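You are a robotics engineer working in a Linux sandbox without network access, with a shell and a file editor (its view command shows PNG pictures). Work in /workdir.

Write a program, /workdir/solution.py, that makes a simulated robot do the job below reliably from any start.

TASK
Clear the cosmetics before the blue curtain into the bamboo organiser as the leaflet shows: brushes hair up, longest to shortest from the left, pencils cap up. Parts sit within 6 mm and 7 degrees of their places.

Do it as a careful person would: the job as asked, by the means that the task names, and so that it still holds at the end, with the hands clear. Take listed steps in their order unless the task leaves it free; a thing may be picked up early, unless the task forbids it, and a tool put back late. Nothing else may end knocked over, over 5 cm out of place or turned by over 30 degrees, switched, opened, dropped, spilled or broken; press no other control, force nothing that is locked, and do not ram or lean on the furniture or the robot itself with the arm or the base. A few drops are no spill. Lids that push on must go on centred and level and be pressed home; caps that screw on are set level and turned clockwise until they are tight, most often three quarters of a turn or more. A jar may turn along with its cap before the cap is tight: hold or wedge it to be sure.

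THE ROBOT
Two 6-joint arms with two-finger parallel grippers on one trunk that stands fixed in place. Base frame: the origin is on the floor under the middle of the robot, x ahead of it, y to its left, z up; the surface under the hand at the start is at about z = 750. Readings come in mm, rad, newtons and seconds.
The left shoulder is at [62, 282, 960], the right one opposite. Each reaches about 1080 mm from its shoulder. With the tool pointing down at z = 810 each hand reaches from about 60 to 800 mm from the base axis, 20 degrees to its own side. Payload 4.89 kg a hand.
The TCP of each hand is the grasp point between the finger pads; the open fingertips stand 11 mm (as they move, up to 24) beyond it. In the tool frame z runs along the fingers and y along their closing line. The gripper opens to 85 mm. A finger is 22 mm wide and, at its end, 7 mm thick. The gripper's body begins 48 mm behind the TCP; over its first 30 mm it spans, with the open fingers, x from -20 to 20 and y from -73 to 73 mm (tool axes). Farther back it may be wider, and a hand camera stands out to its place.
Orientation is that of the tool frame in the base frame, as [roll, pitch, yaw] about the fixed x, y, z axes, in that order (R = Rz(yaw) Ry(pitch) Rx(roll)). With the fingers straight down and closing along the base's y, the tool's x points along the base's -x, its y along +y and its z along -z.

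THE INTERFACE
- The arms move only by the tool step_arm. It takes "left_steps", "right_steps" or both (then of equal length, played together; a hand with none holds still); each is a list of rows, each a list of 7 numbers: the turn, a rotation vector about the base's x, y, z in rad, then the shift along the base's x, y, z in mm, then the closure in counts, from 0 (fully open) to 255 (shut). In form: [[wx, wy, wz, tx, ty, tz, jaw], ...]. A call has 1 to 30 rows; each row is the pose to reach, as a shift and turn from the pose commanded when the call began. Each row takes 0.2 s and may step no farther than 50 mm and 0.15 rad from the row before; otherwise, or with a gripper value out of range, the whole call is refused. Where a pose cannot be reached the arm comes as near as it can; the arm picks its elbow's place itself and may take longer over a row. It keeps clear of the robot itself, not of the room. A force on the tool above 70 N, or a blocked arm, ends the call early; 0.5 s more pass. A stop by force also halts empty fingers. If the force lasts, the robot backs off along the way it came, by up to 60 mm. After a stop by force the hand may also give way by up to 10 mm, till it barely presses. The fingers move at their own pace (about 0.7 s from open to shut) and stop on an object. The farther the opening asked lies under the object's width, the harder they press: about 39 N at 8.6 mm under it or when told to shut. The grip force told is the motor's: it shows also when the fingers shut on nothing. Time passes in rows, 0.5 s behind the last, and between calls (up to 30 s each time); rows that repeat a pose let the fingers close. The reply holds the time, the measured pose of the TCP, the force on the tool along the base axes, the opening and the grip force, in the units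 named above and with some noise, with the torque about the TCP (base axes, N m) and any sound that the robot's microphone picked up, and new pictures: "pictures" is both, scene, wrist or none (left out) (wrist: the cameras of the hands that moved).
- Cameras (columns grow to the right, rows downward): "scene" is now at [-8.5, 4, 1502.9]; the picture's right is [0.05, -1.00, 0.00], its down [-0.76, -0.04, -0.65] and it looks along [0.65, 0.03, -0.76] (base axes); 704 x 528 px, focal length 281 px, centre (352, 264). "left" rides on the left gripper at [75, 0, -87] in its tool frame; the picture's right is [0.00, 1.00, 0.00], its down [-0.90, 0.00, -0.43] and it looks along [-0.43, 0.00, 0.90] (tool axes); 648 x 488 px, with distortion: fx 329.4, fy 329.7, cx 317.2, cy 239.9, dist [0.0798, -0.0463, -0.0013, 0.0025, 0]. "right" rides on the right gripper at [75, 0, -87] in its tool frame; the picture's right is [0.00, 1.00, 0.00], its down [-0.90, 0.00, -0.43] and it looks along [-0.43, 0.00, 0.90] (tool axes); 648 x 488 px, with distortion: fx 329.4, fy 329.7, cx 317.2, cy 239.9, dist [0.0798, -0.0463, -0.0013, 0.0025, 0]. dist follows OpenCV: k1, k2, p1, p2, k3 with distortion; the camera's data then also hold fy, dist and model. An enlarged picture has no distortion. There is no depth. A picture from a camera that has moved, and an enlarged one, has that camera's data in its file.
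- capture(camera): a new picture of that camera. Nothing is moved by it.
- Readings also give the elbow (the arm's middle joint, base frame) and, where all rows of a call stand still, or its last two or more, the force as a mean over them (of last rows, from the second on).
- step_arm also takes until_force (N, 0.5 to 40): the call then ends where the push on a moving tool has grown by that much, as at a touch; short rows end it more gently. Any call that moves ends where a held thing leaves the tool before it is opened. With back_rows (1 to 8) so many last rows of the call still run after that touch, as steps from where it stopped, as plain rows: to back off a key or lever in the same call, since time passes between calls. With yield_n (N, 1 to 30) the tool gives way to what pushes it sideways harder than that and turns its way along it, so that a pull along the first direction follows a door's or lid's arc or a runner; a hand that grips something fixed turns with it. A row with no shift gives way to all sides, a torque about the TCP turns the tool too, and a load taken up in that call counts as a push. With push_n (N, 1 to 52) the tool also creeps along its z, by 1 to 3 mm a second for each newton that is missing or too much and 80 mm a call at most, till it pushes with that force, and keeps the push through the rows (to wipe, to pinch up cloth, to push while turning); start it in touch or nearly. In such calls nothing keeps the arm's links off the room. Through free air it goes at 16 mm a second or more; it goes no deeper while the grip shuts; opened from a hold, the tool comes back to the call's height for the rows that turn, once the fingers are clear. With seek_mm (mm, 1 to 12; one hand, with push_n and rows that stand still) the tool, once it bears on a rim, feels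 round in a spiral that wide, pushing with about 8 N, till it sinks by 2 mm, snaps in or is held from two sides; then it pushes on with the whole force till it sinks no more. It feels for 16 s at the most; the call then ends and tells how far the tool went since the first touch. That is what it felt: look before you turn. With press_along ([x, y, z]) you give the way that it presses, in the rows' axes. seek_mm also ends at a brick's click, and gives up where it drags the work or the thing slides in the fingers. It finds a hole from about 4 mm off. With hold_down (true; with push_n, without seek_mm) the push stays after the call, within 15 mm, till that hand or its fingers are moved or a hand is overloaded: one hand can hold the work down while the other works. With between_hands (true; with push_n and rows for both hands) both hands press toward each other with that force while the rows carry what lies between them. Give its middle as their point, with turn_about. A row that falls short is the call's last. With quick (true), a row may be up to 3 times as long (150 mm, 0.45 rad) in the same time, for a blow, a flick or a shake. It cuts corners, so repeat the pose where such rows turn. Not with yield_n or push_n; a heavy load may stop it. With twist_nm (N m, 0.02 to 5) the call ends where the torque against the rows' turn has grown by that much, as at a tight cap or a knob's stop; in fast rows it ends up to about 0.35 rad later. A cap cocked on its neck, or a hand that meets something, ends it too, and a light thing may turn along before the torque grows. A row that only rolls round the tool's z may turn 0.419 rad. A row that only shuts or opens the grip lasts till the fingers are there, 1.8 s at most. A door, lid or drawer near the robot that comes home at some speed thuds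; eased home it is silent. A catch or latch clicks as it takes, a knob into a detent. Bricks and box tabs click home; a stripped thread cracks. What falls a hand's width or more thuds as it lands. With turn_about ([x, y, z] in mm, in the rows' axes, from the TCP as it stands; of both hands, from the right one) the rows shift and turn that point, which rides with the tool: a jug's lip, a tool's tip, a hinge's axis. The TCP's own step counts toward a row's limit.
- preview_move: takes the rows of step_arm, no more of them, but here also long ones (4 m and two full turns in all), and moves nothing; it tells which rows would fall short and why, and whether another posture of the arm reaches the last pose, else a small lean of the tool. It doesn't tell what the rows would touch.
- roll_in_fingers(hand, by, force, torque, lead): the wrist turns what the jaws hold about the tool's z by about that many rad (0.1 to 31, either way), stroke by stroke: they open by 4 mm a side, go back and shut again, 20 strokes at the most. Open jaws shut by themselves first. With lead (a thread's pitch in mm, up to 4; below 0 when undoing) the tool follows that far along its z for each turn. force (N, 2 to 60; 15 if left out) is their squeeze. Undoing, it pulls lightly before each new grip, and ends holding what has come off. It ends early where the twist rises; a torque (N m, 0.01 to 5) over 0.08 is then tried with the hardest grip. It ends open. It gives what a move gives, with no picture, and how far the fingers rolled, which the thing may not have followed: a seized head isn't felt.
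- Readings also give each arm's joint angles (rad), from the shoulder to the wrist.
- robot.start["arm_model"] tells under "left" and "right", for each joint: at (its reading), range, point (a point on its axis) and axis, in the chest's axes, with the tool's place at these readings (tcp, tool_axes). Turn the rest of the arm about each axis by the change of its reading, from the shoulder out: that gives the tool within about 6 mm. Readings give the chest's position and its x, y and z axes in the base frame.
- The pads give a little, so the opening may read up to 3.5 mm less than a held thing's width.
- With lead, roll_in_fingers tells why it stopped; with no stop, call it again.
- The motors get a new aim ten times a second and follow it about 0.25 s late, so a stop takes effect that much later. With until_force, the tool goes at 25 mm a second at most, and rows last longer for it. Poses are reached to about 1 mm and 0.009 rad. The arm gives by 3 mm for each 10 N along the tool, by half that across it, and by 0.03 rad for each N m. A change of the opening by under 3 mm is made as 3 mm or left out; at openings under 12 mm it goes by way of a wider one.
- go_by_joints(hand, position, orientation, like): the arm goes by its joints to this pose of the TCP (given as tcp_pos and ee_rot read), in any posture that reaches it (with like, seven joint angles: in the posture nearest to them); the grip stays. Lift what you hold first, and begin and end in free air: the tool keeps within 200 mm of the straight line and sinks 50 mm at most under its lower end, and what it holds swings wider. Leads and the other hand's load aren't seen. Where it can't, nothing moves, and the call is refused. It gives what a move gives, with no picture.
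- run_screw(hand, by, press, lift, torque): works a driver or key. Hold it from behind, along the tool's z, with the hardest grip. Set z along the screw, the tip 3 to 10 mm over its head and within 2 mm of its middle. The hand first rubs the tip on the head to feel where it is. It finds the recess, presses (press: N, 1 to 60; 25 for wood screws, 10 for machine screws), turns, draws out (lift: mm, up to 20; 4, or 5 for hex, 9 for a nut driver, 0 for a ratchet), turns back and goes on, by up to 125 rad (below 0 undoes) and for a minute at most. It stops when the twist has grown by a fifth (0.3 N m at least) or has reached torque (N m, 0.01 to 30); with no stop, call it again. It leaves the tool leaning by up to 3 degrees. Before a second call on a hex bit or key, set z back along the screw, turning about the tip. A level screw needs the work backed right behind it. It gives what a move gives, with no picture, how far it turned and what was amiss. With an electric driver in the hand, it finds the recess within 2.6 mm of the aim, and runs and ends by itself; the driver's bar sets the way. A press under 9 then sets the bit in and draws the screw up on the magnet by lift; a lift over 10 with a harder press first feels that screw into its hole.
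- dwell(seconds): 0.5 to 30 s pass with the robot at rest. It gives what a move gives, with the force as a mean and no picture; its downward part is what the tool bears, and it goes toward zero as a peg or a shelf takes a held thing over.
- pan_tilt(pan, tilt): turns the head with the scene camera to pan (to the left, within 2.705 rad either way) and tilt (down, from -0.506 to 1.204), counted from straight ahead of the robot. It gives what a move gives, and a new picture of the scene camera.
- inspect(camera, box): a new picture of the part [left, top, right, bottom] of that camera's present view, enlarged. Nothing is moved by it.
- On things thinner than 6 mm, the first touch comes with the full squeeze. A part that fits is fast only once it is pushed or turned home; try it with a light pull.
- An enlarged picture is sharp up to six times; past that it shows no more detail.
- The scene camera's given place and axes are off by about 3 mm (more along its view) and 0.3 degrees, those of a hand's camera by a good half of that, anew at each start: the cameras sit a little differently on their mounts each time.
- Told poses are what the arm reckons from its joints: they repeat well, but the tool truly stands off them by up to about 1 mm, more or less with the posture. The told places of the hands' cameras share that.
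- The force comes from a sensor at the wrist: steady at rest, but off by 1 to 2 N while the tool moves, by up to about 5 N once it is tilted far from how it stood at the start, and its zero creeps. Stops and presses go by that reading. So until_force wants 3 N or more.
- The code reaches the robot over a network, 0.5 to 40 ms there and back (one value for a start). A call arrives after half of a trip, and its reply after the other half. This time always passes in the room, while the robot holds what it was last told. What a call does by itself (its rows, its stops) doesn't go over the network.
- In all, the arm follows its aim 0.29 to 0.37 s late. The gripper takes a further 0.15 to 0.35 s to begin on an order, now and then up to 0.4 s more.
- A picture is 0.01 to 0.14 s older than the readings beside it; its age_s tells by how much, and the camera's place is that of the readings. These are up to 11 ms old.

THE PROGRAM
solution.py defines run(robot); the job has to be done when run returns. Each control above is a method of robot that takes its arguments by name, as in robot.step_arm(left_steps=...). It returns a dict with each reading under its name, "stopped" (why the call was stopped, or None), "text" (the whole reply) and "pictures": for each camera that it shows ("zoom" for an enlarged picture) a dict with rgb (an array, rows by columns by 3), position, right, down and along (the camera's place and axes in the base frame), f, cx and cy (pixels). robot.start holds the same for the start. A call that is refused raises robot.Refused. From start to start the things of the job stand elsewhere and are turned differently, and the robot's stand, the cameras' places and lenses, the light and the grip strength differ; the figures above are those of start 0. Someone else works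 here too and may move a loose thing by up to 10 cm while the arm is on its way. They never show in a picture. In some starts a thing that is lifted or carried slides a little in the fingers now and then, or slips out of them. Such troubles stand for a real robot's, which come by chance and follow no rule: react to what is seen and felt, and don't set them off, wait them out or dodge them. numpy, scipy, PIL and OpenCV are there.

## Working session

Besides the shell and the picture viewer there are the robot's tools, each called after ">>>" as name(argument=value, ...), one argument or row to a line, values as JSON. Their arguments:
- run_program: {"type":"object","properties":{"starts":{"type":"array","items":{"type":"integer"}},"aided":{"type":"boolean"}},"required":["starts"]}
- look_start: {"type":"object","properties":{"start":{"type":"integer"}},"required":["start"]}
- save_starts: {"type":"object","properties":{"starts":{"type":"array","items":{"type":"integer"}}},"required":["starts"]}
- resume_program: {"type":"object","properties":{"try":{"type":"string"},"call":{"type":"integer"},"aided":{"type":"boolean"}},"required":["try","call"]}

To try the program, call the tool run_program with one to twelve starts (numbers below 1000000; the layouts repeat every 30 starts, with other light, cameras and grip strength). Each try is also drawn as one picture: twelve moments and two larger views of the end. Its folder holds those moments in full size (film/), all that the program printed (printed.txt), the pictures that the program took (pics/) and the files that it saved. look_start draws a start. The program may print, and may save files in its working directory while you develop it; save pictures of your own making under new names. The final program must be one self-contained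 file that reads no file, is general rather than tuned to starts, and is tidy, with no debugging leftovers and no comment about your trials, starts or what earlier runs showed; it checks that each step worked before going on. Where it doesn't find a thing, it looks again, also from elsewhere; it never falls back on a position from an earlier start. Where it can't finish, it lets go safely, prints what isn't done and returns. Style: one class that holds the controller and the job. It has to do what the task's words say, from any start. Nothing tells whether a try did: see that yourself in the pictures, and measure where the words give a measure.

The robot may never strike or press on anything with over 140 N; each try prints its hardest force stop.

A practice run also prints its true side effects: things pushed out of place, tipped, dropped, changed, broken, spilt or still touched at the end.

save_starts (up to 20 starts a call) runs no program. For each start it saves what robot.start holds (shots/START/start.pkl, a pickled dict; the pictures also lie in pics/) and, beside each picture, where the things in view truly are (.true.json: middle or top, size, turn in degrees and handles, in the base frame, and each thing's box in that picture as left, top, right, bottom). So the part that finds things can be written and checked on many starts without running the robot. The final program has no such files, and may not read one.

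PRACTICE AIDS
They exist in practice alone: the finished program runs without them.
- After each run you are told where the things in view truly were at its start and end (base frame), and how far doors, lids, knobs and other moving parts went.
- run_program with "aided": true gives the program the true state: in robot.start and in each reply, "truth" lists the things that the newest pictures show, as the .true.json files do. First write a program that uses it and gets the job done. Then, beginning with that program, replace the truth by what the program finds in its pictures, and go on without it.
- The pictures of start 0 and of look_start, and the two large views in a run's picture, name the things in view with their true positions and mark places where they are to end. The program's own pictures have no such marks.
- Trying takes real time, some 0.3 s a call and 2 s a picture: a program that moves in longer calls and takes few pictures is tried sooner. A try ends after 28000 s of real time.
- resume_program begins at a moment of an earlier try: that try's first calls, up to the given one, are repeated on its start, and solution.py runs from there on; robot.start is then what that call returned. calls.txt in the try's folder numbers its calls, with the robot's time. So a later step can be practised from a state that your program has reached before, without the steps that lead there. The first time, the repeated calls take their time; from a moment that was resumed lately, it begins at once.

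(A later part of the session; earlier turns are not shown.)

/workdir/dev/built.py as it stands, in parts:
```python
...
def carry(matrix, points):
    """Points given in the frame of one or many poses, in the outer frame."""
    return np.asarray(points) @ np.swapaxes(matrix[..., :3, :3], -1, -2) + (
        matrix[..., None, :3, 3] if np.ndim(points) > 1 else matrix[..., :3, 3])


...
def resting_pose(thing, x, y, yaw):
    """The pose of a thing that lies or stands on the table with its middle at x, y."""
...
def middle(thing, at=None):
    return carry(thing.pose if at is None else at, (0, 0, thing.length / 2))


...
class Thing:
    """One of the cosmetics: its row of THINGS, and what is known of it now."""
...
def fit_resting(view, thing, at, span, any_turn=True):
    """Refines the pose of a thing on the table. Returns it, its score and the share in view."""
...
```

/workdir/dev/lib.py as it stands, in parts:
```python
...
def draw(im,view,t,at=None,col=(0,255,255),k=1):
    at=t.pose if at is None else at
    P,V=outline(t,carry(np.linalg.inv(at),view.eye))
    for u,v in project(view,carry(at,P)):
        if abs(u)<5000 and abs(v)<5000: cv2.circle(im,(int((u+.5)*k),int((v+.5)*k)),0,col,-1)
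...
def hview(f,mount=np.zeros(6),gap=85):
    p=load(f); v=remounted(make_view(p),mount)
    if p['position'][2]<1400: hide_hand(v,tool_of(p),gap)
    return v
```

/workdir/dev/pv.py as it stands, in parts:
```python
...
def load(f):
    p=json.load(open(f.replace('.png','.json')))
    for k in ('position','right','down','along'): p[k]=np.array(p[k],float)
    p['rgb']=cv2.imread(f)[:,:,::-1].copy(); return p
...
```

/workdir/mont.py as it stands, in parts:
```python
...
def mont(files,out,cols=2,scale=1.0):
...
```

```bash
cd /workdir && cat src/g_class.py src/h_planner.py src/i_move.py src/j_look.py
```

```text
# ---------------------------------------------------------------- the job

class Tidier:
    """Holds the controller, what is known of the table, and the steps of the job."""

    def __init__(self, robot):
        self.robot = robot
        self.readings = dict(robot.start)
        self.things = [Thing(name) for name in THINGS]
        self.gap = {'left': 85.0, 'right': 85.0}
        self.mount = {'left': np.zeros(6), 'right': np.zeros(6), 'scene': np.zeros(6)}
        self.home = None  # where the organiser was first found; the room is laid out from it
        self.site = None  # where the organiser is now
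        self.head = None  # the head camera's whole view

    # ------------------------------------------------------------ planning

    def obstacles(self, *but):
        if self.home is None:
            return []
        solids = room_solids(self.home) + organiser_solids(self.site)
        for thing in self.things:
            if thing.pose is not None and thing not in but:
                solids += thing_solids(thing, thing.pose, 2.0 if thing.stowed else 1.0)
        return solids

    def seat(self, thing):
        """The thing's pose in its hole."""
        return self.site @ pose((*thing.hole[:2], FLOOR))

    def grips(self, side, thing, at, to_stand, solids):
        """The grips that this hand can reach freely, best first."""
        tools, costs = grip_options(thing, at, to_stand)
        own = [] if thing.lies else thing_solids(thing, at, -1.0)
        found = []
        for tight in (False, True):
            gap = opening(thing, tight)
            room = clearance(side, tools, gap, solids[1:], lifts=(0, 9, 25, 60), enough=8.0)
            room[clearance(side, tools, gap, solids[:1] + own, lifts=(1, 25), enough=1.0) < 0] = -99
            found += [SimpleNamespace(side=side, tool=tool, gap=gap, room=free,
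                                      merit=min(free, 6) - cost - 2.5 * tight)
                      for tool, free, cost in zip(tools, room, costs) if free >= 0]
            if found and max(grip.room for grip in found) > 3:
                break
        return sorted(found, key=lambda grip: -grip.merit)

    def seating(self, thing, held, solids):
        """The best tool pose that has the held thing in its hole, and the slack there."""
        count = thing.turns or 36
        tools = np.array([self.seat(thing) @ spin(2 * np.pi * k / count) @ np.linalg.inv(held)
                          for k in range(count)])
        depth = thing.hole[2] - FLOOR
        room = clearance('left', tools, opening(thing, True), solids,
                         lifts=(0, depth / 2, depth + 12), enough=8.0)
        yaws = np.arctan2(-tools[:, 0, 1], tools[:, 1, 1])
        best = np.argmax(np.minimum(room, 6) - 1.5 * np.abs(yaws) - 50 * (room < 0))
        return tools[best], room[best]

    def plan_stow(self, thing, at, solids):
        """The left hand's best grip that takes a thing resting at a pose straight to its hole."""
        best = None
        for grip in self.grips('left', thing, at, True, solids):
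            if best and grip.merit <= best.merit:
                break
            room = self.seating(thing, np.linalg.inv(grip.tool) @ at, solids)[1]
            grip.merit += 0.7 * (min(room, 5) - 5)
            grip.room = min(grip.room, room)
            if room >= 0 and (not best or grip.merit > best.merit):
                best = grip
        return best

    def free_spots(self, thing, solids):
        """Poses on the clear front of the table where a thing can be left, best first."""
        yaws = np.arange(0, 2 * np.pi, np.pi / 6)
        grid = np.array(list(itertools.product(range(-90, 91, 20), range(-620, -219, 25), yaws)))
        places = carry(self.home, grid * (1, 1, 0))
        turned = {yaw: resting_pose(thing, 0, 0, yaw) for yaw in yaws}
        spots = np.array([shifted(turned[yaw], place) for place, yaw in zip(places, grid[:, 2])])
        balls = placed_balls(spots, thing_balls(thing)[::1 if thing.lies else 3])
        edge = (balls[..., 0] - balls[..., 3]).min(1) - carry(self.home, (-128, 0, 0))[0]
        room = np.minimum(slack(balls, solids[1:], 35.0), edge - 8)
        costs = np.hypot(grid[:, 0] + 20, grid[:, 1] + 330) / 8 - room
        return [spots[k] for k in np.argsort(costs, kind='stable') if room[k] > 8]

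    def plan_ferry(self, thing, solids):
        """A grip, for either hand, and a spot from where the left hand can stow the thing."""
        grips = [grip for side in SIDES for grip in self.grips(side, thing, thing.pose, False, solids)]
        grips.sort(key=lambda grip: -grip.merit - 2.0 * (grip.side == 'left'))
        spots = self.free_spots(thing, solids) if grips else []
        onward, best = {}, None
        for grip in grips[:40] if spots else []:
            grip.puts = np.array(spots) @ np.linalg.inv(thing.pose) @ grip.tool
            for k in self.open_spots(grip, solids):
                key = np.round(spots[k] if thing.lies or thing.turns else spots[k][:, 3], 2).tobytes()
                if key not in onward and len(onward) < 150:
                    onward[key] = self.plan_stow(thing, spots[k], solids)
                then = onward.get(key)
                if then and (not best or then.merit + grip.merit > best[0]):
                    best = then.merit + grip.merit, grip, spots[k]
                if then and then.merit > GOOD_GRIP:
                    return best[1:]
        return best and best[1:]

    @staticmethod
    def open_spots(grip, solids):
        """Yields the indices of the spots where this grip can let go."""
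        for first in range(0, len(grip.puts), 100):
            room = clearance(grip.side, grip.puts[first:first + 100], grip.gap, solids[1:],
                             lifts=(0, 25, 60), enough=8.0)
            yield from first + np.flatnonzero(room > 5)

    def next_move(self, thing):
        """What to lift next so that this thing gets stowed: (thing, grip, spot or None)."""
        solids = self.obstacles(thing)
        direct = self.plan_stow(thing, thing.pose, solids)
        if direct and direct.room >= 2:
            return thing, direct, None
        ferry = self.plan_ferry(thing, solids)
        if ferry and ferry[0].room >= 2:
            return thing, *ferry
        loose = [other for other in self.things
                 if other is not thing and other.pose is not None and not other.stowed]
        loose.sort(key=lambda other: slack(placed_balls(thing.pose[None], thing_balls(thing)),
                                           thing_solids(other, other.pose), 150.0)[0])
        for count in range(1, 5):
            for group in itertools.combinations(loose[:5], count):
                rest = self.obstacles(thing, *group)
                if not any(grip.room >= 2 for side in SIDES
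                           for grip in self.grips(side, thing, thing.pose, False, rest)):
                    continue
                for other in group:
                    aside = self.plan_ferry(other, self.obstacles(other))
                    if aside and aside[0].room >= 2:
                        return other, *aside
        if direct:
            return thing, direct, None
        return ferry and (thing, *ferry)

    def route(self, side, start, goal, solids, load=None, level=CRUISE):
        """A chain of states from start to goal that keeps clear, as low as level allows."""
        a, b = to_state(start), to_state(goal)
        for state in a, b:
            outward = np.arctan2(*(state[:2] - shoulder(side)[:2])[::-1])
            state[3] = outward + wrap(state[3] - outward)
        gap, best = self.readings[side + '_grip_width'], (-np.inf, None)
        for rise, back, share in itertools.product((0, 25, 55, 90, 140, 200), (0, 70, 150), (0.5, 0, 1)):
            over_a, over_b = (np.r_[end[:2], max(end[2], level + rise), end[3:]] for end in (a, b))
            via = np.r_[(over_a + over_b)[:3] / 2 - (back, 0, 0), a[3:] + share * (b[3:] - a[3:])]
            chain = [a, over_a, via, over_b, b]
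            tools = np.concatenate([to_tools(chain[1][None]), trace(chain[1:4], 15, 0.07)])
            room = clearance(side, tools, gap, solids, load, enough=12.0).min()
            if room > best[0]:
                ends = np.concatenate([trace(chain[:2], 12, 1), trace(chain[:2:-1], 12, 1)])
                if clearance(side, ends, gap, solids, enough=2.0).min() > -3:
                    best = room, chain
            if best[0] >= 10:
                break
        return best[1] if best[0] > 0 else None

    # ------------------------------------------------------------ moving

    def tool(self, side):
        """The measured pose of a hand."""
        matrix = pose(self.readings[side + '_tcp_pos'])
        matrix[:3, :3] = Rotation.from_euler('xyz', self.readings[side + '_ee_rot']).as_matrix()
        return matrix

    def play(self, side, tools, gaps=None, **options):
        """Sends the hand through these poses. Returns whether nothing stopped it."""
        gaps = np.broadcast_to(self.gap[side] if gaps is None else gaps, len(tools))
        counts = np.interp(gaps, (0, 5.5, 12, 18.8, 34.8, 52, 68.8, 85),
                           (255, 238, 220, 199, 150, 100, 50, 0))
        for first in range(0, len(tools), 30):
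            now, part = self.tool(side), slice(first, first + 30)
            turns = Rotation.from_matrix(tools[part, :3, :3] @ now[:3, :3].T).as_rotvec()
            rows = np.column_stack([turns, tools[part, :3, 3] - now[:3, 3], counts[part]])
            self.readings.update(self.robot.step_arm(**{side + '_steps': rows.tolist()}, **options))
            self.gap[side] = float(gaps[part][-1])
            if self.readings['stopped']:
                return False
        return True

    def glide(self, side, *goals, step=40.0, gap=None, **options):
        """Moves straight through nearby poses. Returns whether the last one was reached."""
        states = [to_state(self.tool(side))]
        for goal in goals:
            states.append(to_state(goal))
            states[-1][3] = states[-2][3] + wrap(states[-1][3] - states[-2][3])
        return self.play(side, trace(states, step, 0.12), gap, **options) and self.is_at(side, goals[-1])

    def is_at(self, side, goal):
        error = np.linalg.inv(goal) @ self.tool(side)
        return np.linalg.norm(error[:3, 3]) < 5 and np.trace(error[:3, :3]) > 2.997

    def set_gap(self, side, gap):
        self.play(side, self.tool(side)[None], gap)

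    def feel_down(self, side, goal, step, force=3.0):
        """Creeps toward a pose. Returns whether something was touched on the way."""
        return not self.glide(side, goal, step=step, until_force=force)

    def travel(self, side, goal, load=None, level=CRUISE, gap=None):
        """Goes to a pose by a clear route, with a thing in the hand or without."""
        solids = self.obstacles(load)
        balls = load and placed_balls(load.held[None], thing_balls(load))[0]
        chain = self.route(side, self.tool(side), goal, solids, balls, level)
        if chain is None:
            return False
        tools, last = trace(chain[:4], 44, 0.13), np.concatenate([trace(chain[3:], 35, 0.13), [goal]])
        gaps = [self.gap[side]] * len(tools) + [self.gap[side] if gap is None else gap] * len(last)
        return self.play(side, np.concatenate([tools, last]), gaps) and self.is_at(side, goal)

    def park(self, *sides):
        """Takes hands out of the head camera's view and the other arm's way."""
        goals = {side: tool_pose(PARKED[side], 0) for side in sides}
        return all([self.is_at(side, goal) or self.travel(side, goal)
                    for side, goal in goals.items()])

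    # ------------------------------------------------------------ looking

    def view(self, camera):
        """What a camera sees now."""
        picture = self.robot.capture(camera=camera)['pictures'][camera]
        return self.prepared(camera, picture)

    def prepared(self, camera, picture):
        view = remounted(make_view(picture), self.mount[camera])
        if camera in SIDES:
            hide_hand(view, self.tool(camera), self.readings[camera + '_grip_width'])
        return view

    def zoom(self, camera, view, points, most=4.0):
        """The part of a camera's present view that shows these points, enlarged."""
        pixels, size = project(view, points), np.array(view.free.shape[::-1])
        low, high = np.clip([pixels.min(0), pixels.max(0)], 0, size)
        half = size / 2 * np.clip(1.05 * np.max((high - low) / size), 1 / most, 0.98)
        centre = np.clip((low + high) / 2, half, size - half)
        box = [int(edge) for edge in (*(centre - half), *(centre + half))]
        return self.prepared(camera, self.robot.inspect(camera=camera, box=box)['pictures']['zoom'])

    def head_mosaic(self, points):
        """The head's view of these points, put together from enlarged tiles of equal exposure."""
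        whole = self.robot.capture(camera='scene')['pictures']['scene']['rgb']
        pixels, size, tile = project(self.head, points), np.array(whole.shape[1::-1]), (128, 96)
        low, high = np.clip([pixels.min(0), pixels.max(0)], 0, size)
        counts = np.ceil((high - low) / tile - 0.1).astype(int).clip(1)
        first = np.clip((low + high - counts * tile) / 2, 0, size - counts * tile).astype(int)
        pictures = []
        for j, i in np.ndindex(*counts[::-1]):
            left, top = (first + np.multiply(tile, (i, j))).tolist()
            box = [left, top, left + tile[0], top + tile[1]]
            picture = self.robot.inspect(camera='scene', box=box)['pictures']['zoom']
            gain = whole[top:box[3], left:box[2]].mean((0, 1)) / picture['rgb'].mean((0, 1))
            pictures.append({**picture, 'rgb': picture['rgb'] * gain})
        rows = np.reshape([one['rgb'] for one in pictures], (*counts[::-1], *whole.shape))
        return self.prepared('scene', {**pictures[0], 'rgb': np.vstack([np.hstack(row) for row in rows])})

    def masked(self, view, *but):
        """A copy of a view in which the organiser and the other known things are hidden."""
        view = SimpleNamespace(**vars(view) | dict(free=view.free.copy()))
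        hide_organiser(view, self.site)
        for thing in self.things:
            if thing.pose is not None and thing not in but:
                hide_thing(view, thing, thing.pose)
        return view

    def find_organiser(self):
        """Finds the organiser with the head camera, turning the head if need be."""
        for pan, tilt in (0.0, 0.8), (0.4, 0.8), (0.0, 0.6), (-0.4, 0.8):
            self.head = self.prepared('scene', self.robot.pan_tilt(pan=pan, tilt=tilt)['pictures']['scene'])
            site = find_bamboo(self.head)
            if site is not None:
                close = self.zoom('scene', self.head, organiser_corners(site), 6.0)
                self.site = fit_organiser([close], site, (9, 9, 0, 0.04), 0, (12, 8, 6, 4, 3, 2))[0]
                return True
        return False

    def calibrate(self, side, stands, site_spread):
        """Looks at the organiser from several stands and fits it and the hand camera's mount."""
        views = []
        for place, yaw, tilt in stands:
            if self.travel(side, tool_pose(carry(self.site, place), yaw, tilt)):
                views.append(self.zoom(side, self.view(side), organiser_corners(self.site)))
        if len(views) < 2:
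            return False
        reaches = (10, 7, 5, 4, 3, 2, 1.5) if max(site_spread) > 1 else (5, 4, 3, 2, 1.5)
        site, mount, support = fit_organiser(views, self.site, site_spread, 1.7, reaches)
        if support < 0.4:
            return False
        self.site, self.mount[side] = site, self.mount[side] + mount
        return True

    def measure_organiser(self):
        """Measures the organiser, and by it how the three cameras sit on their mounts."""
        for _ in range(3):
            self.park('right', 'left')
            if not self.find_organiser():
                return False
            if self.home is None:
                self.home = pose(self.site[:3, 3] * (1, 1, 0))
            if self.calibrate('left', LEFT_STANDS, (5, 5, 0.4, 0.03)):
                break
        else:
            return False
        if np.linalg.norm(self.site[:2, 3] - self.home[:2, 3]) < 18:
            self.home = pose(self.site[:3, 3] * (1, 1, 0))
        self.park('left')
        close = self.zoom('scene', self.head, organiser_corners(self.site), 6.0)
        self.mount['scene'] += fit_organiser([close], self.site, (0,) * 4, 3.0, (12, 8, 6, 4, 3, 2))[1]
        self.calibrate('right', RIGHT_STANDS, (0.3, 0.3, 0.3, 0.001))
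        return True

    def table_grid(self):
        """Points 2 mm apart on the table before the curtain."""
        x, y = np.meshgrid(np.arange(-128, 212, 2), np.arange(-850, -168, 2), indexing='ij')
        return np.dstack([x, y, 0 * x + TABLE]) + self.home[:3, 3]

    def missing(self):
        return [thing for thing in self.things if thing.pose is None and thing.held is None]

    def search(self, *views):
        """Looks in these views for the things whose places are not known."""
        grid = self.table_grid()
        for names in SEARCH_ORDER:
            group = [thing for thing in self.missing() if thing.name in names]
            for thing, at, _ in identify(map(self.masked, views), group, grid) if group else ():
                thing.pose, thing.turn_known = at, False

    def survey(self):
        """Checks the whole table with the head camera, and looks for what is missing."""
        self.park('right', 'left')
        view = self.head_mosaic(carry(self.home, TABLE_SPAN))
        for thing in self.things:
            if thing.pose is not None and not thing.stowed:
                _, score, share = fit_resting(self.masked(view, thing), thing, thing.pose, 4, False)
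                if share > 0.5 and score < PRESENT:
                    thing.pose = None
        self.search(view)

    def look_down(self, point, sides=SIDES):
        """Takes a hand to where its camera looks down on a point. Returns which hand, or None."""
        solids = self.obstacles()
        for side, short in itertools.product(sides, (15, 60, 105)):
            way = unit((point - shoulder(side)) * (1, 1, 0))
            stand = tool_pose(point * (1, 1, 0) - short * way + CRUISE * UP, np.arctan2(way[1], way[0]) / 2)
            if (clearance(side, stand, 85, solids)[0] > 10 and self.park(OTHER[side])
                    and self.travel(side, stand, gap=85)):
                return side
        return None
```

```bash
cd /workdir; cat dev/lib.py dev/build.sh dev/r1.py dev/x2.py dev/s6.py dev/k2.py; ls runs
```

```text
import glob, json, os, sys
import numpy as np, cv2
sys.path+=['/workdir','/workdir/dev']
_src=''.join(open(f).read() for f in sorted(glob.glob('/workdir/src/*.py')))
open('/workdir/dev/built.py','w').write(_src)
from built import *
from pv import load, truth, OFF, gam
from mont import mont
np.set_printoptions(suppress=True,linewidth=170,precision=2)
def true_things(s):
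    T=truth(s); out={}
    for n in THINGS:
        t=Thing(n)
        if n not in T: continue
        c=T[n]['centre']; t.pose=resting_pose(t,c[0],c[1],np.radians(T[n]['yaw']+OFF.get(n,90))); out[n]=t
    return out,np.array(T['bamboo organiser']['centre'][:2]+[0.])
def draw(im,view,t,at=None,col=(0,255,255),k=1):
    at=t.pose if at is None else at
    P,V=outline(t,carry(np.linalg.inv(at),view.eye))
    for u,v in project(view,carry(at,P)):
        if abs(u)<5000 and abs(v)<5000: cv2.circle(im,(int((u+.5)*k),int((v+.5)*k)),0,col,-1)
CAM=np.eye(4); CAM[:3,:3]=np.column_stack([[0,1,0],unit(np.array([-.9,0,-.43])),unit(np.array([-.43,0,.9]))]); CAM[:3,3]=(75,0,-87)
def tool_of(p):
    M=np.eye(4); M[:3,:3]=np.column_stack([p['right'],p['down'],p['along']]); M[:3,3]=p['position']; return M@np.linalg.inv(CAM)
def shots(run):
    """[(camera, plain or None, [zooms])] in order"""
    out=[]
    for f in sorted(glob.glob(run+'/pics/*.png'))[3:]:
        k=f.split('_')[-1][:-4]
        if k=='zoom' and json.load(open(f[:-3]+'json'))['position'][2]>1400:
            if out[-1][0]!='scene': out.append(('scene',None,[]))
        if k=='zoom': out[-1][2].append(f)
        else: out.append((k,f,[]))
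    return out
def hview(f,mount=np.zeros(6),gap=85):
    p=load(f); v=remounted(make_view(p),mount)
    if p['position'][2]<1400: hide_hand(v,tool_of(p),gap)
    return v
#!/bin/bash
# build.sh [extra files]: solution.py = src parts + extras
cd /workdir; cat src/*.py "$@" > solution.py; python3 -m py_compile solution.py
from lib import *
import pickle
def job(run):
    D=pickle.load(open(run+'/d.pkl','rb'))
    class R: start={'left_grip_width':85.,'right_grip_width':85.}
    j=Tidier(R); j.home,j.site,j.mount=D['home'],D['site'],D['mount']
    for t in j.things: t.pose=D['poses'][t.name]
    return j,D
if __name__=='__main__':
    j,D=job('runs/015_start30')
    for place,yaw,tilt in RIGHT_STANDS:
        a=tool_pose(carry(j.site,place),yaw,tilt); b=tool_pose(PARKED['right'],0)
        print(clearance('right',np.array([a,b]),85,j.obstacles()), j.route('right',a,b,j.obstacles(),None,1000), j.route('right',b,a,j.obstacles(),None,1000) is None)
    j,D=job('runs/015_start34'); n,h,a=D['looks'][-1]; b=tool_pose(PARKED[h],0); print(n,h,to_state(a))
    print(clearance(h,np.array([a,shifted(a,120*UP),b]),85,j.obstacles()), j.route(h,a,b,j.obstacles(),None,1000))


import pickle
def run(robot):
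    np.set_printoptions(suppress=True,precision=1,linewidth=150)
    j=Tidier(robot); D={'looks':[]}
    ok=j.measure_organiser()
    print(ok,j.site[:3,3],[(j.mount[k]*[1,1,1,1e3,1e3,1e3]) for k in j.mount])
    j.survey(); print('missing',[t.name for t in j.missing()])
    D.update(site=j.site,home=j.home,mount=j.mount,poses={t.name:t.pose for t in j.things})
    for t in sorted([t for t in j.things if t.pose is not None and (t.seam or t.turns or 'eyeliner' in t.name or 'balm' in t.name)],key=lambda t:-middle(t)[1]):
        p=middle(t); h=j.look_down(p)
        if not h: print('no look',t.name); continue
        v=j.view(h); j.zoom(h,v,placed_balls(t.pose[None],fill((-45,-45,0),(45,45,t.length),30))[0,:,:3] if not t.lies else np.array([carry(t.pose,(0,0,s))+d for s in (0,t.length) for d in (-15,15)]))
        D['looks'].append((t.name,h,j.tool(h)))
    pickle.dump(D,open('d.pkl','wb')); print(j.readings['t'])
from s1 import *
import pickle
res=pickle.load(open('dev/looks.pkl','rb')); out={}
for r in res:
    t=Thing(r['n']); z=hview(r['zoom'],r['mount']); t0=time.time()
    start=shifted(r['true']@spin(0 if t.lies or t.nozzle else .5),np.array([5,-4,0]))
    at,sc,sh=fit_resting(z,t,start,8); dt=time.time()-t0; d=(middle(t,at)-middle(t,r['at']))[:2]
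    e=cap_evidence(z,t,at) if t.seam else nozzle_turn(z,t,at) if t.nozzle else (np.arctan2(*(np.linalg.inv(r['true'])@at)[1::-1,0])+np.pi/4)%(np.pi/2)-np.pi/4 if t.square else 0
    out.setdefault(r['n'],[]).append((np.abs(d).max(),sc,np.nan if e is None else e,dt))
for n,v in out.items(): v=np.array(v); print(n,'\n  ',v[:,0].round(1),'\n  ',v[:,1],'\n  ',v[:,2],v[:,3].max().round(2))
from lib import *
import time
def setup(s):
    T,o=true_things(s)
    class R: start={}
    j=Tidier(R); j.home=pose(o); j.site=pose(o)
    for t in j.things:
        t.pose=T[t.name].pose if t.name in T else resting_pose(t,o[0]+97,o[1]-273,np.radians(-21))
    return j,o
def one(s):
    j,o=setup(s); log=[]; t0=time.time(); worst=0
    cur={'left':tool_pose((400,540,1120),0),'right':tool_pose((400,-560,1100),0)}
    for t in j.things:
        for k in range(6):
            t1=time.time(); m=j.next_move(t); worst=max(worst,time.time()-t1)
            if not m: log.append(f'!!{t.name}'); t.pose=j.seat(t); t.stowed=True; break
            th,g,spot=m; held=np.linalg.inv(g.tool)@th.pose; sol=j.obstacles(th); load=placed_balls(held[None],thing_balls(th))[0]
            j.gap[g.side]=85; tag=''
            if j.route(g.side,cur[g.side],shifted(g.tool,60*UP),sol,level=1000) is None: tag+='(NOWAY)'
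            j.gap[g.side]=girth(th)
            if spot is None:
                end,room=j.seating(th,held,sol); goal=shifted(end,(th.hole[2]-FLOOR+12)*UP)
            else: end=spot@np.linalg.inv(held); goal=shifted(end,20*UP)
            r=j.route(g.side,shifted(g.tool,20*UP),goal,sol,load)
            if r is None: tag+='(NOCARRY)'
            nm=''.join(w[:3] for w in th.name.split()[:2])
            cur[g.side]=shifted(end,60*UP) if g.side=='left' else cur['right']
            if spot is None:
                log.append(f'{nm}:{g.room:.0f}{tag}'+(f'[{to_state(g.tool)[3]:.1f},{to_state(g.tool)[4]:.1f}>{to_state(end)[3]:.1f} z{r[1][2] if r else 0:.0f}]' if V else '')); th.pose=end@held; th.stowed=True; break
            log.append(f'{"*" if th is not t else ""}{nm}~{g.side[0]}{g.room:.0f}{tag}'+(f'{(middle(th,spot)-o)[:2].round()}' if V else '')); th.pose=spot
        else: log.append('LOOP')
    return f'{s} {time.time()-t0:.0f}s/{worst:.0f} '+' '.join(log)
V=len(sys.argv)>1
if __name__=='__main__':
    from multiprocessing import Pool
    for r in Pool(2).imap(one,[int(a) for a in sys.argv[1:]] or range(30)): print(r,flush=True)
002_start1
004_start1
005_start1
006_start1
007_start1
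008_start1
009_start0
009_start1
009_start10
009_start13
009_start18
009_start2
009_start22
009_start27
009_start28
009_start3
009_start5
009_start7
010_start1
011_start0
012_start0
013_start0
014_start32
015_start30
015_start34
015_start35
015_start36
015_start38
015_start39
015_start41
015_start44
015_start47
015_start50
015_start57
015_start58
```

View /workdir/start0/pics/000_scene.png

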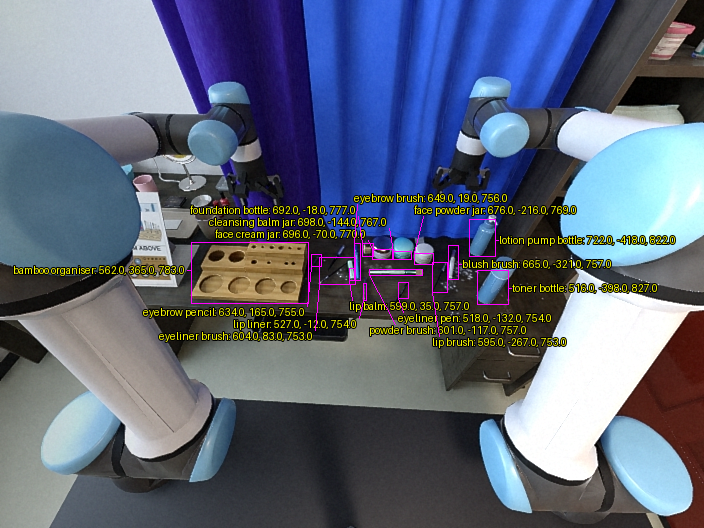

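```bash
cd /workdir && cat dev/s1.py dev/s4.py dev/pv.py mont.py; ls runs/015_start30 runs/015_start30/pics; cat runs/015_start30/printed.txt; cat shots/0/pics/000_scene.true.json | head -50
```

```text
from r1 import *
import time
def stitch(fs,whole=None):
    ps=[load(f) for f in fs]; W=max(round(ps[0]['cx']-p['cx']) for p in ps)+704; H=max(round(ps[0]['cy']-p['cy']) for p in ps)+528
    im=np.zeros((H,W,3),np.uint8)
    for p in ps:
        x,y=round(ps[0]['cx']-p['cx']),round(ps[0]['cy']-p['cy']); g=1
        if whole is not None:
            l,t=round(352-p['cx']/5.5),round(264-p['cy']/5.5); g=whole[t:t+96,l:l+128].mean((0,1))/p['rgb'].mean((0,1))
        im[y:y+528,x:x+704]=(p['rgb']*g).clip(0,255)
    return {**ps[0],'rgb':im}
def calib(run):
    s=int(run.split('start')[1]); T,o=true_things(s); S=shots(run); j,D=job(run)
    L=[hview(z[0]) for c,p,z in S[:5] if c=='left']; site=D['site'].copy(); site[2,3]=0
    site,ml,sup=fit_organiser(L,site,(5,5,.4,.03),1.7,(10,7,5,4,3,2,1.5))
    sc=[z for c,p,z in S if c=='scene']
    _,ms,sup2=fit_organiser([hview(sc[1][0])],site,(0,)*4,3.,(12,8,6,4,3,2))
    R=[hview(z[0]) for c,p,z in S if c=='right'][:2]
    _,mr,sup3=fit_organiser(R,site,(.3,.3,.3,.001),1.7,(5,4,3,2,1.5))
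    j.site=site; j.home=pose(site[:3,3]*(1,1,0)); j.mount=dict(left=ml,right=mr,scene=ms)
    return j,D,T,o,S,sc,(sup,sup2,sup3)
def one(run):
    j,D,T,o,S,sc,sups=calib(run); s=int(run.split('start')[1])
    p=stitch(sc[2],load(S[0][1])['rgb']); v=remounted(make_view(p),j.mount['scene'])
    for t in j.things: t.pose=None
    t0=time.time(); j.search(v); dt=time.time()-t0
    im=gam(p['rgb'],.7)[:,:,::-1].copy(); R={}
    for t in j.things:
        if t.pose is None: continue
        draw(im,v,t)
        if t.name in T:
            d=np.linalg.norm((middle(t)-middle(T[t.name]))[:2]); flip=t.lies and not t.seam and t.pose[:3,2]@T[t.name].pose[:3,2]<.9
            R[t.name]='%2d'%min(d,99)+('F' if flip else ' ')
        else: R[t.name]=' ? '
    cv2.imwrite(f'pics/m{s}.png',im)
    if 0: print(s,(j.site[:3,3]-o).round(1),*[(j.mount[k]*[1,1,1,1e3,1e3,1e3]).round(1) for k in j.mount],np.array(sups),round(dt),flush=True)
    return R
if __name__=='__main__':
    from multiprocessing import Pool
    runs=sorted(glob.glob('runs/015_*'))
    res=Pool(2).map(one,runs); print(' '*14,*[r[-2:]+' ' for r in runs])
    for n in THINGS: print(f'{n[:14]:14s}',*[R.get(n,' - ') for R in res])
from s1 import *
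import pickle
def one(run):
    j,D,T,o,S,sc,sups=calib(run); s=int(run.split('start')[1])
    looks=[x for x in S if x[0]!='scene'][-len(D['looks']):]
    T['eyeshadow brush']=Thing('eyeshadow brush'); T['eyeshadow brush'].pose=D['poses']['eyeshadow brush']
    out=[]
    for (n,h,tool),(c,pf,zs) in zip(D['looks'],looks):
        for t in j.things: t.pose=T[t.name].pose
        t=[t for t in j.things if t.name==n][0]
        if D['poses'][n] is None or np.linalg.norm(middle(t,D['poses'][n])-middle(t))>20: continue
        v=hview(pf,j.mount[h]); z=hview(zs[0],j.mount[h])
        a1,s1,_=fit_resting(j.masked(v,t),t,t.pose,7); a2,s2,sh=fit_resting(j.masked(z,t),t,a1,2,False)
        out.append(dict(s=s,n=n,h=h,plain=pf,zoom=zs[0],mount=j.mount[h],a1=a1,at=a2,true=t.pose,s1=s1,s2=s2,share=sh,off=j.site[:3,3]-o))
    return out
if __name__=='__main__':
    from multiprocessing import Pool
    res=sum(Pool(2).map(one,sorted(glob.glob('runs/015_*'))[1:]),[]); pickle.dump(res,open('dev/looks.pkl','wb'))
    for n in THINGS:
        R=[r for r in res if r['n']==n]; t=Thing(n)
        if R:
            d=np.array([middle(t,r['at'])-middle(t,r['true'])-r['off'] for r in R])[:,:2]; e=np.array([middle(t,r['at'])-middle(t,r['a1']) for r in R])[:,:2]
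            print(f'{n:20s}',len(R),'err',d.mean(0),d.std(0),'zoom-plain',abs(e).max(0),'score',np.percentile([r['s2'] for r in R],[0,50]),np.percentile([r['share'] for r in R],[0,50]))
    ims=[]
    for n in ('eyebrow pencil','lip liner','eyeliner pen','lip balm'):
        t=Thing(n); col=[]
        for r in [r for r in res if r['n']==n]:
            p=load(r['zoom']); v=remounted(make_view(p),r['mount']); e=carry(np.linalg.inv(r['at']),v.eye); b=unit(np.cross(UP,e*[1,1,0]))
            P=np.arange(-6,110,.25)[None,:,None]*UP+np.arange(-9,9,.25)[:,None,None]*b
            col.append(gam(sample(p['rgb'],project(v,carry(r['at'],P))),.6)[:,:,::-1])
        ims.append(np.vstack(col))
    mont(ims,'pics/a.png',4)
import numpy as np, cv2, json, glob
def load(f):
    p=json.load(open(f.replace('.png','.json')))
    for k in ('position','right','down','along'): p[k]=np.array(p[k],float)
    p['rgb']=cv2.imread(f)[:,:,::-1].copy(); return p
def proj(p,P):
    d=np.asarray(P,float)-p['position']
    z=d@p['along']; x=d@p['right']/z; y=d@p['down']/z
    if p.get('dist') is not None:
        k1,k2,p1,p2,k3=p['dist']; r=np.minimum(x*x+y*y,2.0); g=1+k1*r+k2*r*r+k3*r**3
        x,y=x*g+2*p1*x*y+p2*(r+2*x*x),y*g+p1*(r+2*y*y)+2*p2*x*y
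    return np.stack([x*p['f']+p['cx'],y*p.get('fy',p['f'])+p['cy']],-1)
def ray(p,uv):
    uv=np.asarray(uv,float).reshape(-1,1,2)
    K=np.array([[p['f'],0,p['cx']],[0,p.get('fy',p['f']),p['cy']],[0,0,1]])
    n=cv2.undistortPoints(uv,K,np.array(p.get('dist') if p.get('dist') is not None else [0,0,0,0,0],float)).reshape(-1,2)
    return n[:,:1]*p['right']+n[:,1:]*p['down']+p['along']
def onz(p,uv,z):
    r=ray(p,uv); return p['position']+r*((z-p['position'][2])/r[:,2:3])
def tri(ps,uvs):
    A=np.zeros((3,3));b=np.zeros(3)
    for p,uv in zip(ps,uvs):
        r=ray(p,uv)[0]; r/=np.linalg.norm(r); M=np.eye(3)-np.outer(r,r); A+=M; b+=M@p['position']
    return np.linalg.solve(A,b)
def ortho(p,x0,x1,y0,y1,z,res):
    xs=np.arange(x1,x0,-res); ys=np.arange(y1,y0,-res)
    X,Y=np.meshgrid(xs,ys,indexing='ij'); uv=proj(p,np.stack([X,Y,np.full_like(X,z,dtype=float)],-1)).astype(np.float32)
    return cv2.remap(p['rgb'],uv[...,0],uv[...,1],cv2.INTER_LINEAR)
def grid(im,x1,y1,res,step,ox=0,oy=0):
    im=im.copy()
    for x in range(-1000,1500,step):
        r=int(round((x1-x-ox)/res))
        if 0<=r<im.shape[0]: im[r,::3]=(0,255,255); cv2.putText(im,str(x),(2,r-2),0,.4,(0,255,255))
    for y in range(-1500,1500,step):
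        c=int(round((y1-y-oy)/res))
        if 0<=c<im.shape[1]: im[::3,c]=(0,255,255); cv2.putText(im,str(y),(c+2,12),0,.4,(0,255,255))
    return im
def gam(im,g=0.6): return (255*(im/255.)**g).astype(np.uint8)
def truth(s):
    d={}
    for c in ('scene','left','right'):
        for t in json.load(open(f'/workdir/shots/{s%30}/pics/000_{c}.true.json'))['things']: d[t['name']]=t
    o=np.array(d['bamboo organiser']['centre']); 
    return d
OFF={'powder brush':180,'eyeliner brush':180,'eyebrow brush':90,'blush brush':180,'lip brush':180,'lip balm':180,'eyeliner pen':180,'eyebrow pencil':90,'lip liner':180}
def strip(p,c,a,L,W,res,z):
    d=np.array([np.cos(a),np.sin(a),0]); n=np.array([-d[1],d[0],0])
    U,V=np.meshgrid(np.arange(-L,L,res),np.arange(W,-W,-res))
    P=np.array([c[0],c[1],z])+U[...,None]*d+V[...,None]*n
    uv=(proj(p,P)-.5).astype(np.float32)
    return cv2.remap(p['rgb'],uv[...,0],uv[...,1],cv2.INTER_CUBIC)
import sys,cv2,numpy as np
def mont(files,out,cols=2,scale=1.0):
    ims=[cv2.imread(f) if isinstance(f,str) else f for f in files]
    h=max(i.shape[0] for i in ims); w=max(i.shape[1] for i in ims)
    rows=(len(ims)+cols-1)//cols
    M=np.zeros((rows*h,cols*w,3),np.uint8)
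    for k,i in enumerate(ims):
        M[(k//cols)*h:(k//cols)*h+i.shape[0],(k%cols)*w:(k%cols)*w+i.shape[1]]=i
    if scale!=1: M=cv2.resize(M,None,fx=scale,fy=scale,interpolation=cv2.INTER_AREA if scale<1 else cv2.INTER_CUBIC)
    cv2.imwrite(out,M)
if __name__=='__main__':
    mont(sys.argv[4:],sys.argv[1],int(sys.argv[2]),float(sys.argv[3]))
runs/015_start30:
calls.txt
d.pkl
film
film.png
pics
printed.txt
solution.py

runs/015_start30/pics:
000_left.json
000_left.png
000_right.json
000_right.png
000_scene.json
000_scene.png
004_scene.json
004_scene.png
005_zoom.json
005_zoom.png
007_left.json
007_left.png
008_zoom.json
008_zoom.png
011_left.json
011_left.png
012_zoom.json
012_zoom.png
014_left.json
014_left.png
015_zoom.json
015_zoom.png
016_zoom.json
016_zoom.png
019_right.json
019_right.png
020_zoom.json
020_zoom.png
022_right.json
022_right.png
023_zoom.json
023_zoom.png
026_zoom.json
026_zoom.png
027_zoom.json
027_zoom.png
028_zoom.json
028_zoom.png
029_zoom.json
029_zoom.png
True [561.2 365.4  -4.4] [array([-1.8, -3.9, -0. ,  1.9, -1. , -5.3]), array([ 0.9, -3.9,  4.4,  3.4,  2.6, -4.1]), array([-1.1,  0.7, -1.3,  2.5, -3.6, -4.5])]
missing []
no look eyebrow pencil
no look eyeliner brush
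no look lip balm
no look lip liner
no look foundation bottle
no look eyeliner pen
no look cleansing balm jar
no look lotion pump bottle
31.4
{"time_s": 0.0, "things": [{"name": "bamboo organiser", "centre": [562.0, 365.0, 783.0], "size": [340.0, 200.0, 66.0], "yaw": -90.0, "tilt": 0, "foot_top_z": [750.0, 816.0], "box": [191, 242, 308, 303]}, {"name": "face cream jar", "centre": [696.0, -70.0, 770.0], "size": [70.0, 70.0, 41.0], "yaw": -70.0, "tilt": 0, "foot_top_z": [750.0, 791.0], "box": [372, 249, 392, 259]}, {"name": "cleansing balm jar", "centre": [698.0, -144.0, 767.0], "size": [64.0, 64.0, 35.0], "yaw": -90.0, "tilt": 0, "foot_top_z": [750.0, 785.0], "box": [393, 251, 411, 259]}, {"name": "face powder jar", "centre": [676.0, -216.0, 769.0], "size": [62.0, 62.0, 39.0], "yaw": -100.0, "tilt": 0, "foot_top_z": [750.0, 789.0], "box": [414, 253, 433, 264]}, {"name": "foundation bottle", "centre": [692.0, -18.0, 777.0], "size": [34.0, 34.0, 54.0], "yaw": -84.0, "tilt": 0, "foot_top_z": [750.0, 804.0], "box": [362, 243, 373, 256]}, {"name": "toner bottle", "centre": [516.0, -398.0, 827.0], "size": [49.0, 49.0, 154.0], "yaw": 160.0, "tilt": 0, "foot_top_z": [750.0, 904.0], "box": [477, 270, 508, 304]}, {"name": "lotion pump bottle", "centre": [722.0, -418.0, 822.0], "size": [50.0, 50.0, 144.0], "yaw": 101.0, "tilt": 0, "foot_top_z": [750.0, 894.0], "box": [469, 219, 495, 256]}, {"name": "lip balm", "centre": [599.0, 35.0, 757.0], "size": [14.0, 12.0, 73.0], "yaw": -174.0, "tilt": 90, "foot_top_z": [750.0, 764.0], "box": [349, 268, 355, 280]}, {"name": "eyeliner pen", "centre": [518.0, -132.0, 754.0], "size": [8.0, 8.0, 99.0], "yaw": -31.0, "tilt": 90, "foot_top_z": [750.0, 758.0], "box": [398, 282, 408, 298]}, {"name": "eyebrow pencil", "centre": [634.0, 165.0, 755.0], "size":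 [10.0, 10.0, 78.0], "yaw": 65.0, "tilt": 90, "foot_top_z": [750.0, 760.0], "box": [311, 254, 321, 266]}, {"name": "lip liner", "centre": [527.0, -12.0, 754.0], "size": [8.0, 8.0, 84.0], "yaw": 178.0, "tilt": 90, "foot_top_z": [750.0, 758.0], "box": [363, 283, 366, 300]}, {"name": "powder brush", "centre": [601.0, -117.0, 757.0], "size": [21.0, 21.0, 182.0], "yaw": 91.0, "tilt": 87, "foot_top_z": [742.0, 771.0], "box": [369, 269, 422, 275]}, {"name": "eyeliner brush", "centre": [604.0, 83.0, 753.0], "size": [6.0, 6.0, 172.0], "yaw": -37.0, "tilt": 89, "foot_top_z": [749.0, 757.0], "box": [319, 257, 355, 284]}, {"name": "eyebrow brush", "centre": [649.0, 19.0, 756.0], "size": [11.0, 11.0, 169.0], "yaw": -85.0, "tilt": 90, "foot_top_z": [750.0, 761.0], "box": [354, 243, 360, 280]}, {"name": "blush brush", "centre": [665.0, -321.0, 757.0], "size": [16.0, 22.0, 161.0], "yaw": 165.0, "tilt": 89, "foot_top_z": [748.0, 766.0], "box": [448, 245, 458, 279]}, {"name": "lip brush", "centre": [595.0, -267.0, 753.0], "size": [7.0, 7.0, 150.0], "yaw": 153.0, "tilt": 89, "foot_top_z": [749.0, 758.0], "box": [432, 262, 447, 292]}]}
```

```bash
cd /workdir && export OMP_NUM_THREADS=1 OPENBLAS_NUM_THREADS=1 && cat > dev/s7.py <<'E'
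from s1 import *
import pickle
res=pickle.load(open('dev/looks.pkl','rb')); out={}; ims=[]
rng=np.random.default_rng(0)
for r in res:
    t=Thing(r['n'])
    if not t.lies: continue
    z=hview(r['zoom'],r['mount']); v=hview(r['plain'],r['mount'])
    for k in range(3):
        c=middle(t,r['at']); way=r['at'][:3,2]
        start=resting_pose(t,*(c[:2]+rng.uniform(-6,6,2)),np.arctan2(way[1],way[0])+rng.uniform(-.07,.07))
        a1,s1,_=fit_resting(v,t,start,8); a2,s2,_=fit_resting(z,t,a1,1.5)
        a3,s3,_=fit_resting(z,t,start,8)
        e=[carry(np.linalg.inv(r['at']),middle(t,a))-(0,0,t.length/2) for a in (a2,a3)]
        out.setdefault(r['n'],[]).append((e[0][1],e[0][2],s2-r['s2'],e[1][1],e[1][2],s3-r['s2']))
        if max(np.abs(e).max(1))>2 and len(ims)<8:
            im=gam(load(r['zoom'])['rgb'],.6)[:,:,::-1].copy(); draw(im,z,t,a3,(0,0,255)); draw(im,z,t,a2,(0,255,0)); cv2.putText(im,f"{r['s']} {s2:.2f} {s3:.2f} {r['s2']:.2f}",(5,20),0,.6,(255,255,255)); ims.append(im); break
for n,v in out.items(): v=np.array(v); print(n,len(v),'bad plain',(np.abs(v[:,:2]).max(1)>1.5).sum(),'bad zoom',(np.abs(v[:,3:5]).max(1)>1.5).sum()); print(v[np.abs(v).max(1)>1.5])
mont(ims,'pics/a.png',3,.8)
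E
python3 dev/s7.py
```

```text
eyebrow pencil 31 bad plain 3 bad zoom 7
[[-0.03  0.01 -0.   -1.38 -2.37 -0.04]
 [ 0.14 -2.14 -0.01 -0.05 -0.19 -0.  ]
 [ 0.15 -2.12 -0.01  0.14 -2.13 -0.01]
 [ 0.1  -2.1  -0.    0.09 -2.07 -0.  ]
 [ 0.01  0.01  0.   -0.09 -5.5  -0.03]
 [ 0.01  1.17 -0.   -0.02 -7.9  -0.06]
 [ 0.01  0.06 -0.   -2.   -1.97 -0.02]
 [-0.05 -0.03 -0.   -1.71 -0.06 -0.02]]
eyeliner brush 25 bad plain 1 bad zoom 7
[[-0.01 -0.15 -0.    0.02 -3.77 -0.03]
 [-0.01  0.03 -0.01  0.02  4.51 -0.02]
 [ 0.1   3.39 -0.02 -0.   -0.04  0.  ]
 [-0.02  0.12 -0.   -0.06 -3.97 -0.03]
 [-0.05  0.19 -0.01  0.02 -8.89 -0.06]
 [ 0.02  0.04 -0.01  0.02 -5.31 -0.03]
 [-0.03  0.08 -0.    0.    3.73 -0.01]
 [ 0.02 -0.   -0.01 -0.03 10.48 -0.04]]
lip balm 30 bad plain 0 bad zoom 2
[[ 0.03  0.65 -0.   -0.06  8.26 -0.11]
 [ 0.04 -0.13 -0.    0.   -4.05 -0.09]]
lip liner 33 bad plain 0 bad zoom 4
[[-0.05 -0.15 -0.01 -0.06 -8.31 -0.06]
 [-0.06  0.71  0.   -0.03  7.39 -0.05]
 [-0.05 -0.56 -0.   -0.15 -3.22 -0.05]
 [-0.03 -0.14 -0.01  0.11 -6.4  -0.07]]
eyeliner pen 14 bad plain 1 bad zoom 9
[[ 0.01 -0.71  0.01  0.08 -9.26 -0.07]
 [ 0.04 -0.06 -0.   -0.04  9.06 -0.09]
 [ 0.04 -0.56 -0.    0.02 -2.18 -0.02]
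 [ 0.05 -1.98 -0.02 -0.03  6.89 -0.07]
 [-1.38 -0.16 -0.01 -8.05  0.91  0.25]
 [-1.37 -0.19 -0.01 -8.02 -4.51  0.2 ]
 [-1.39 -0.19 -0.01 -8.04  0.94  0.25]
 [-0.05 -0.99  0.   -0.02  4.02 -0.05]
 [-0.03 -0.98  0.   -0.01 -5.27 -0.04]]
```

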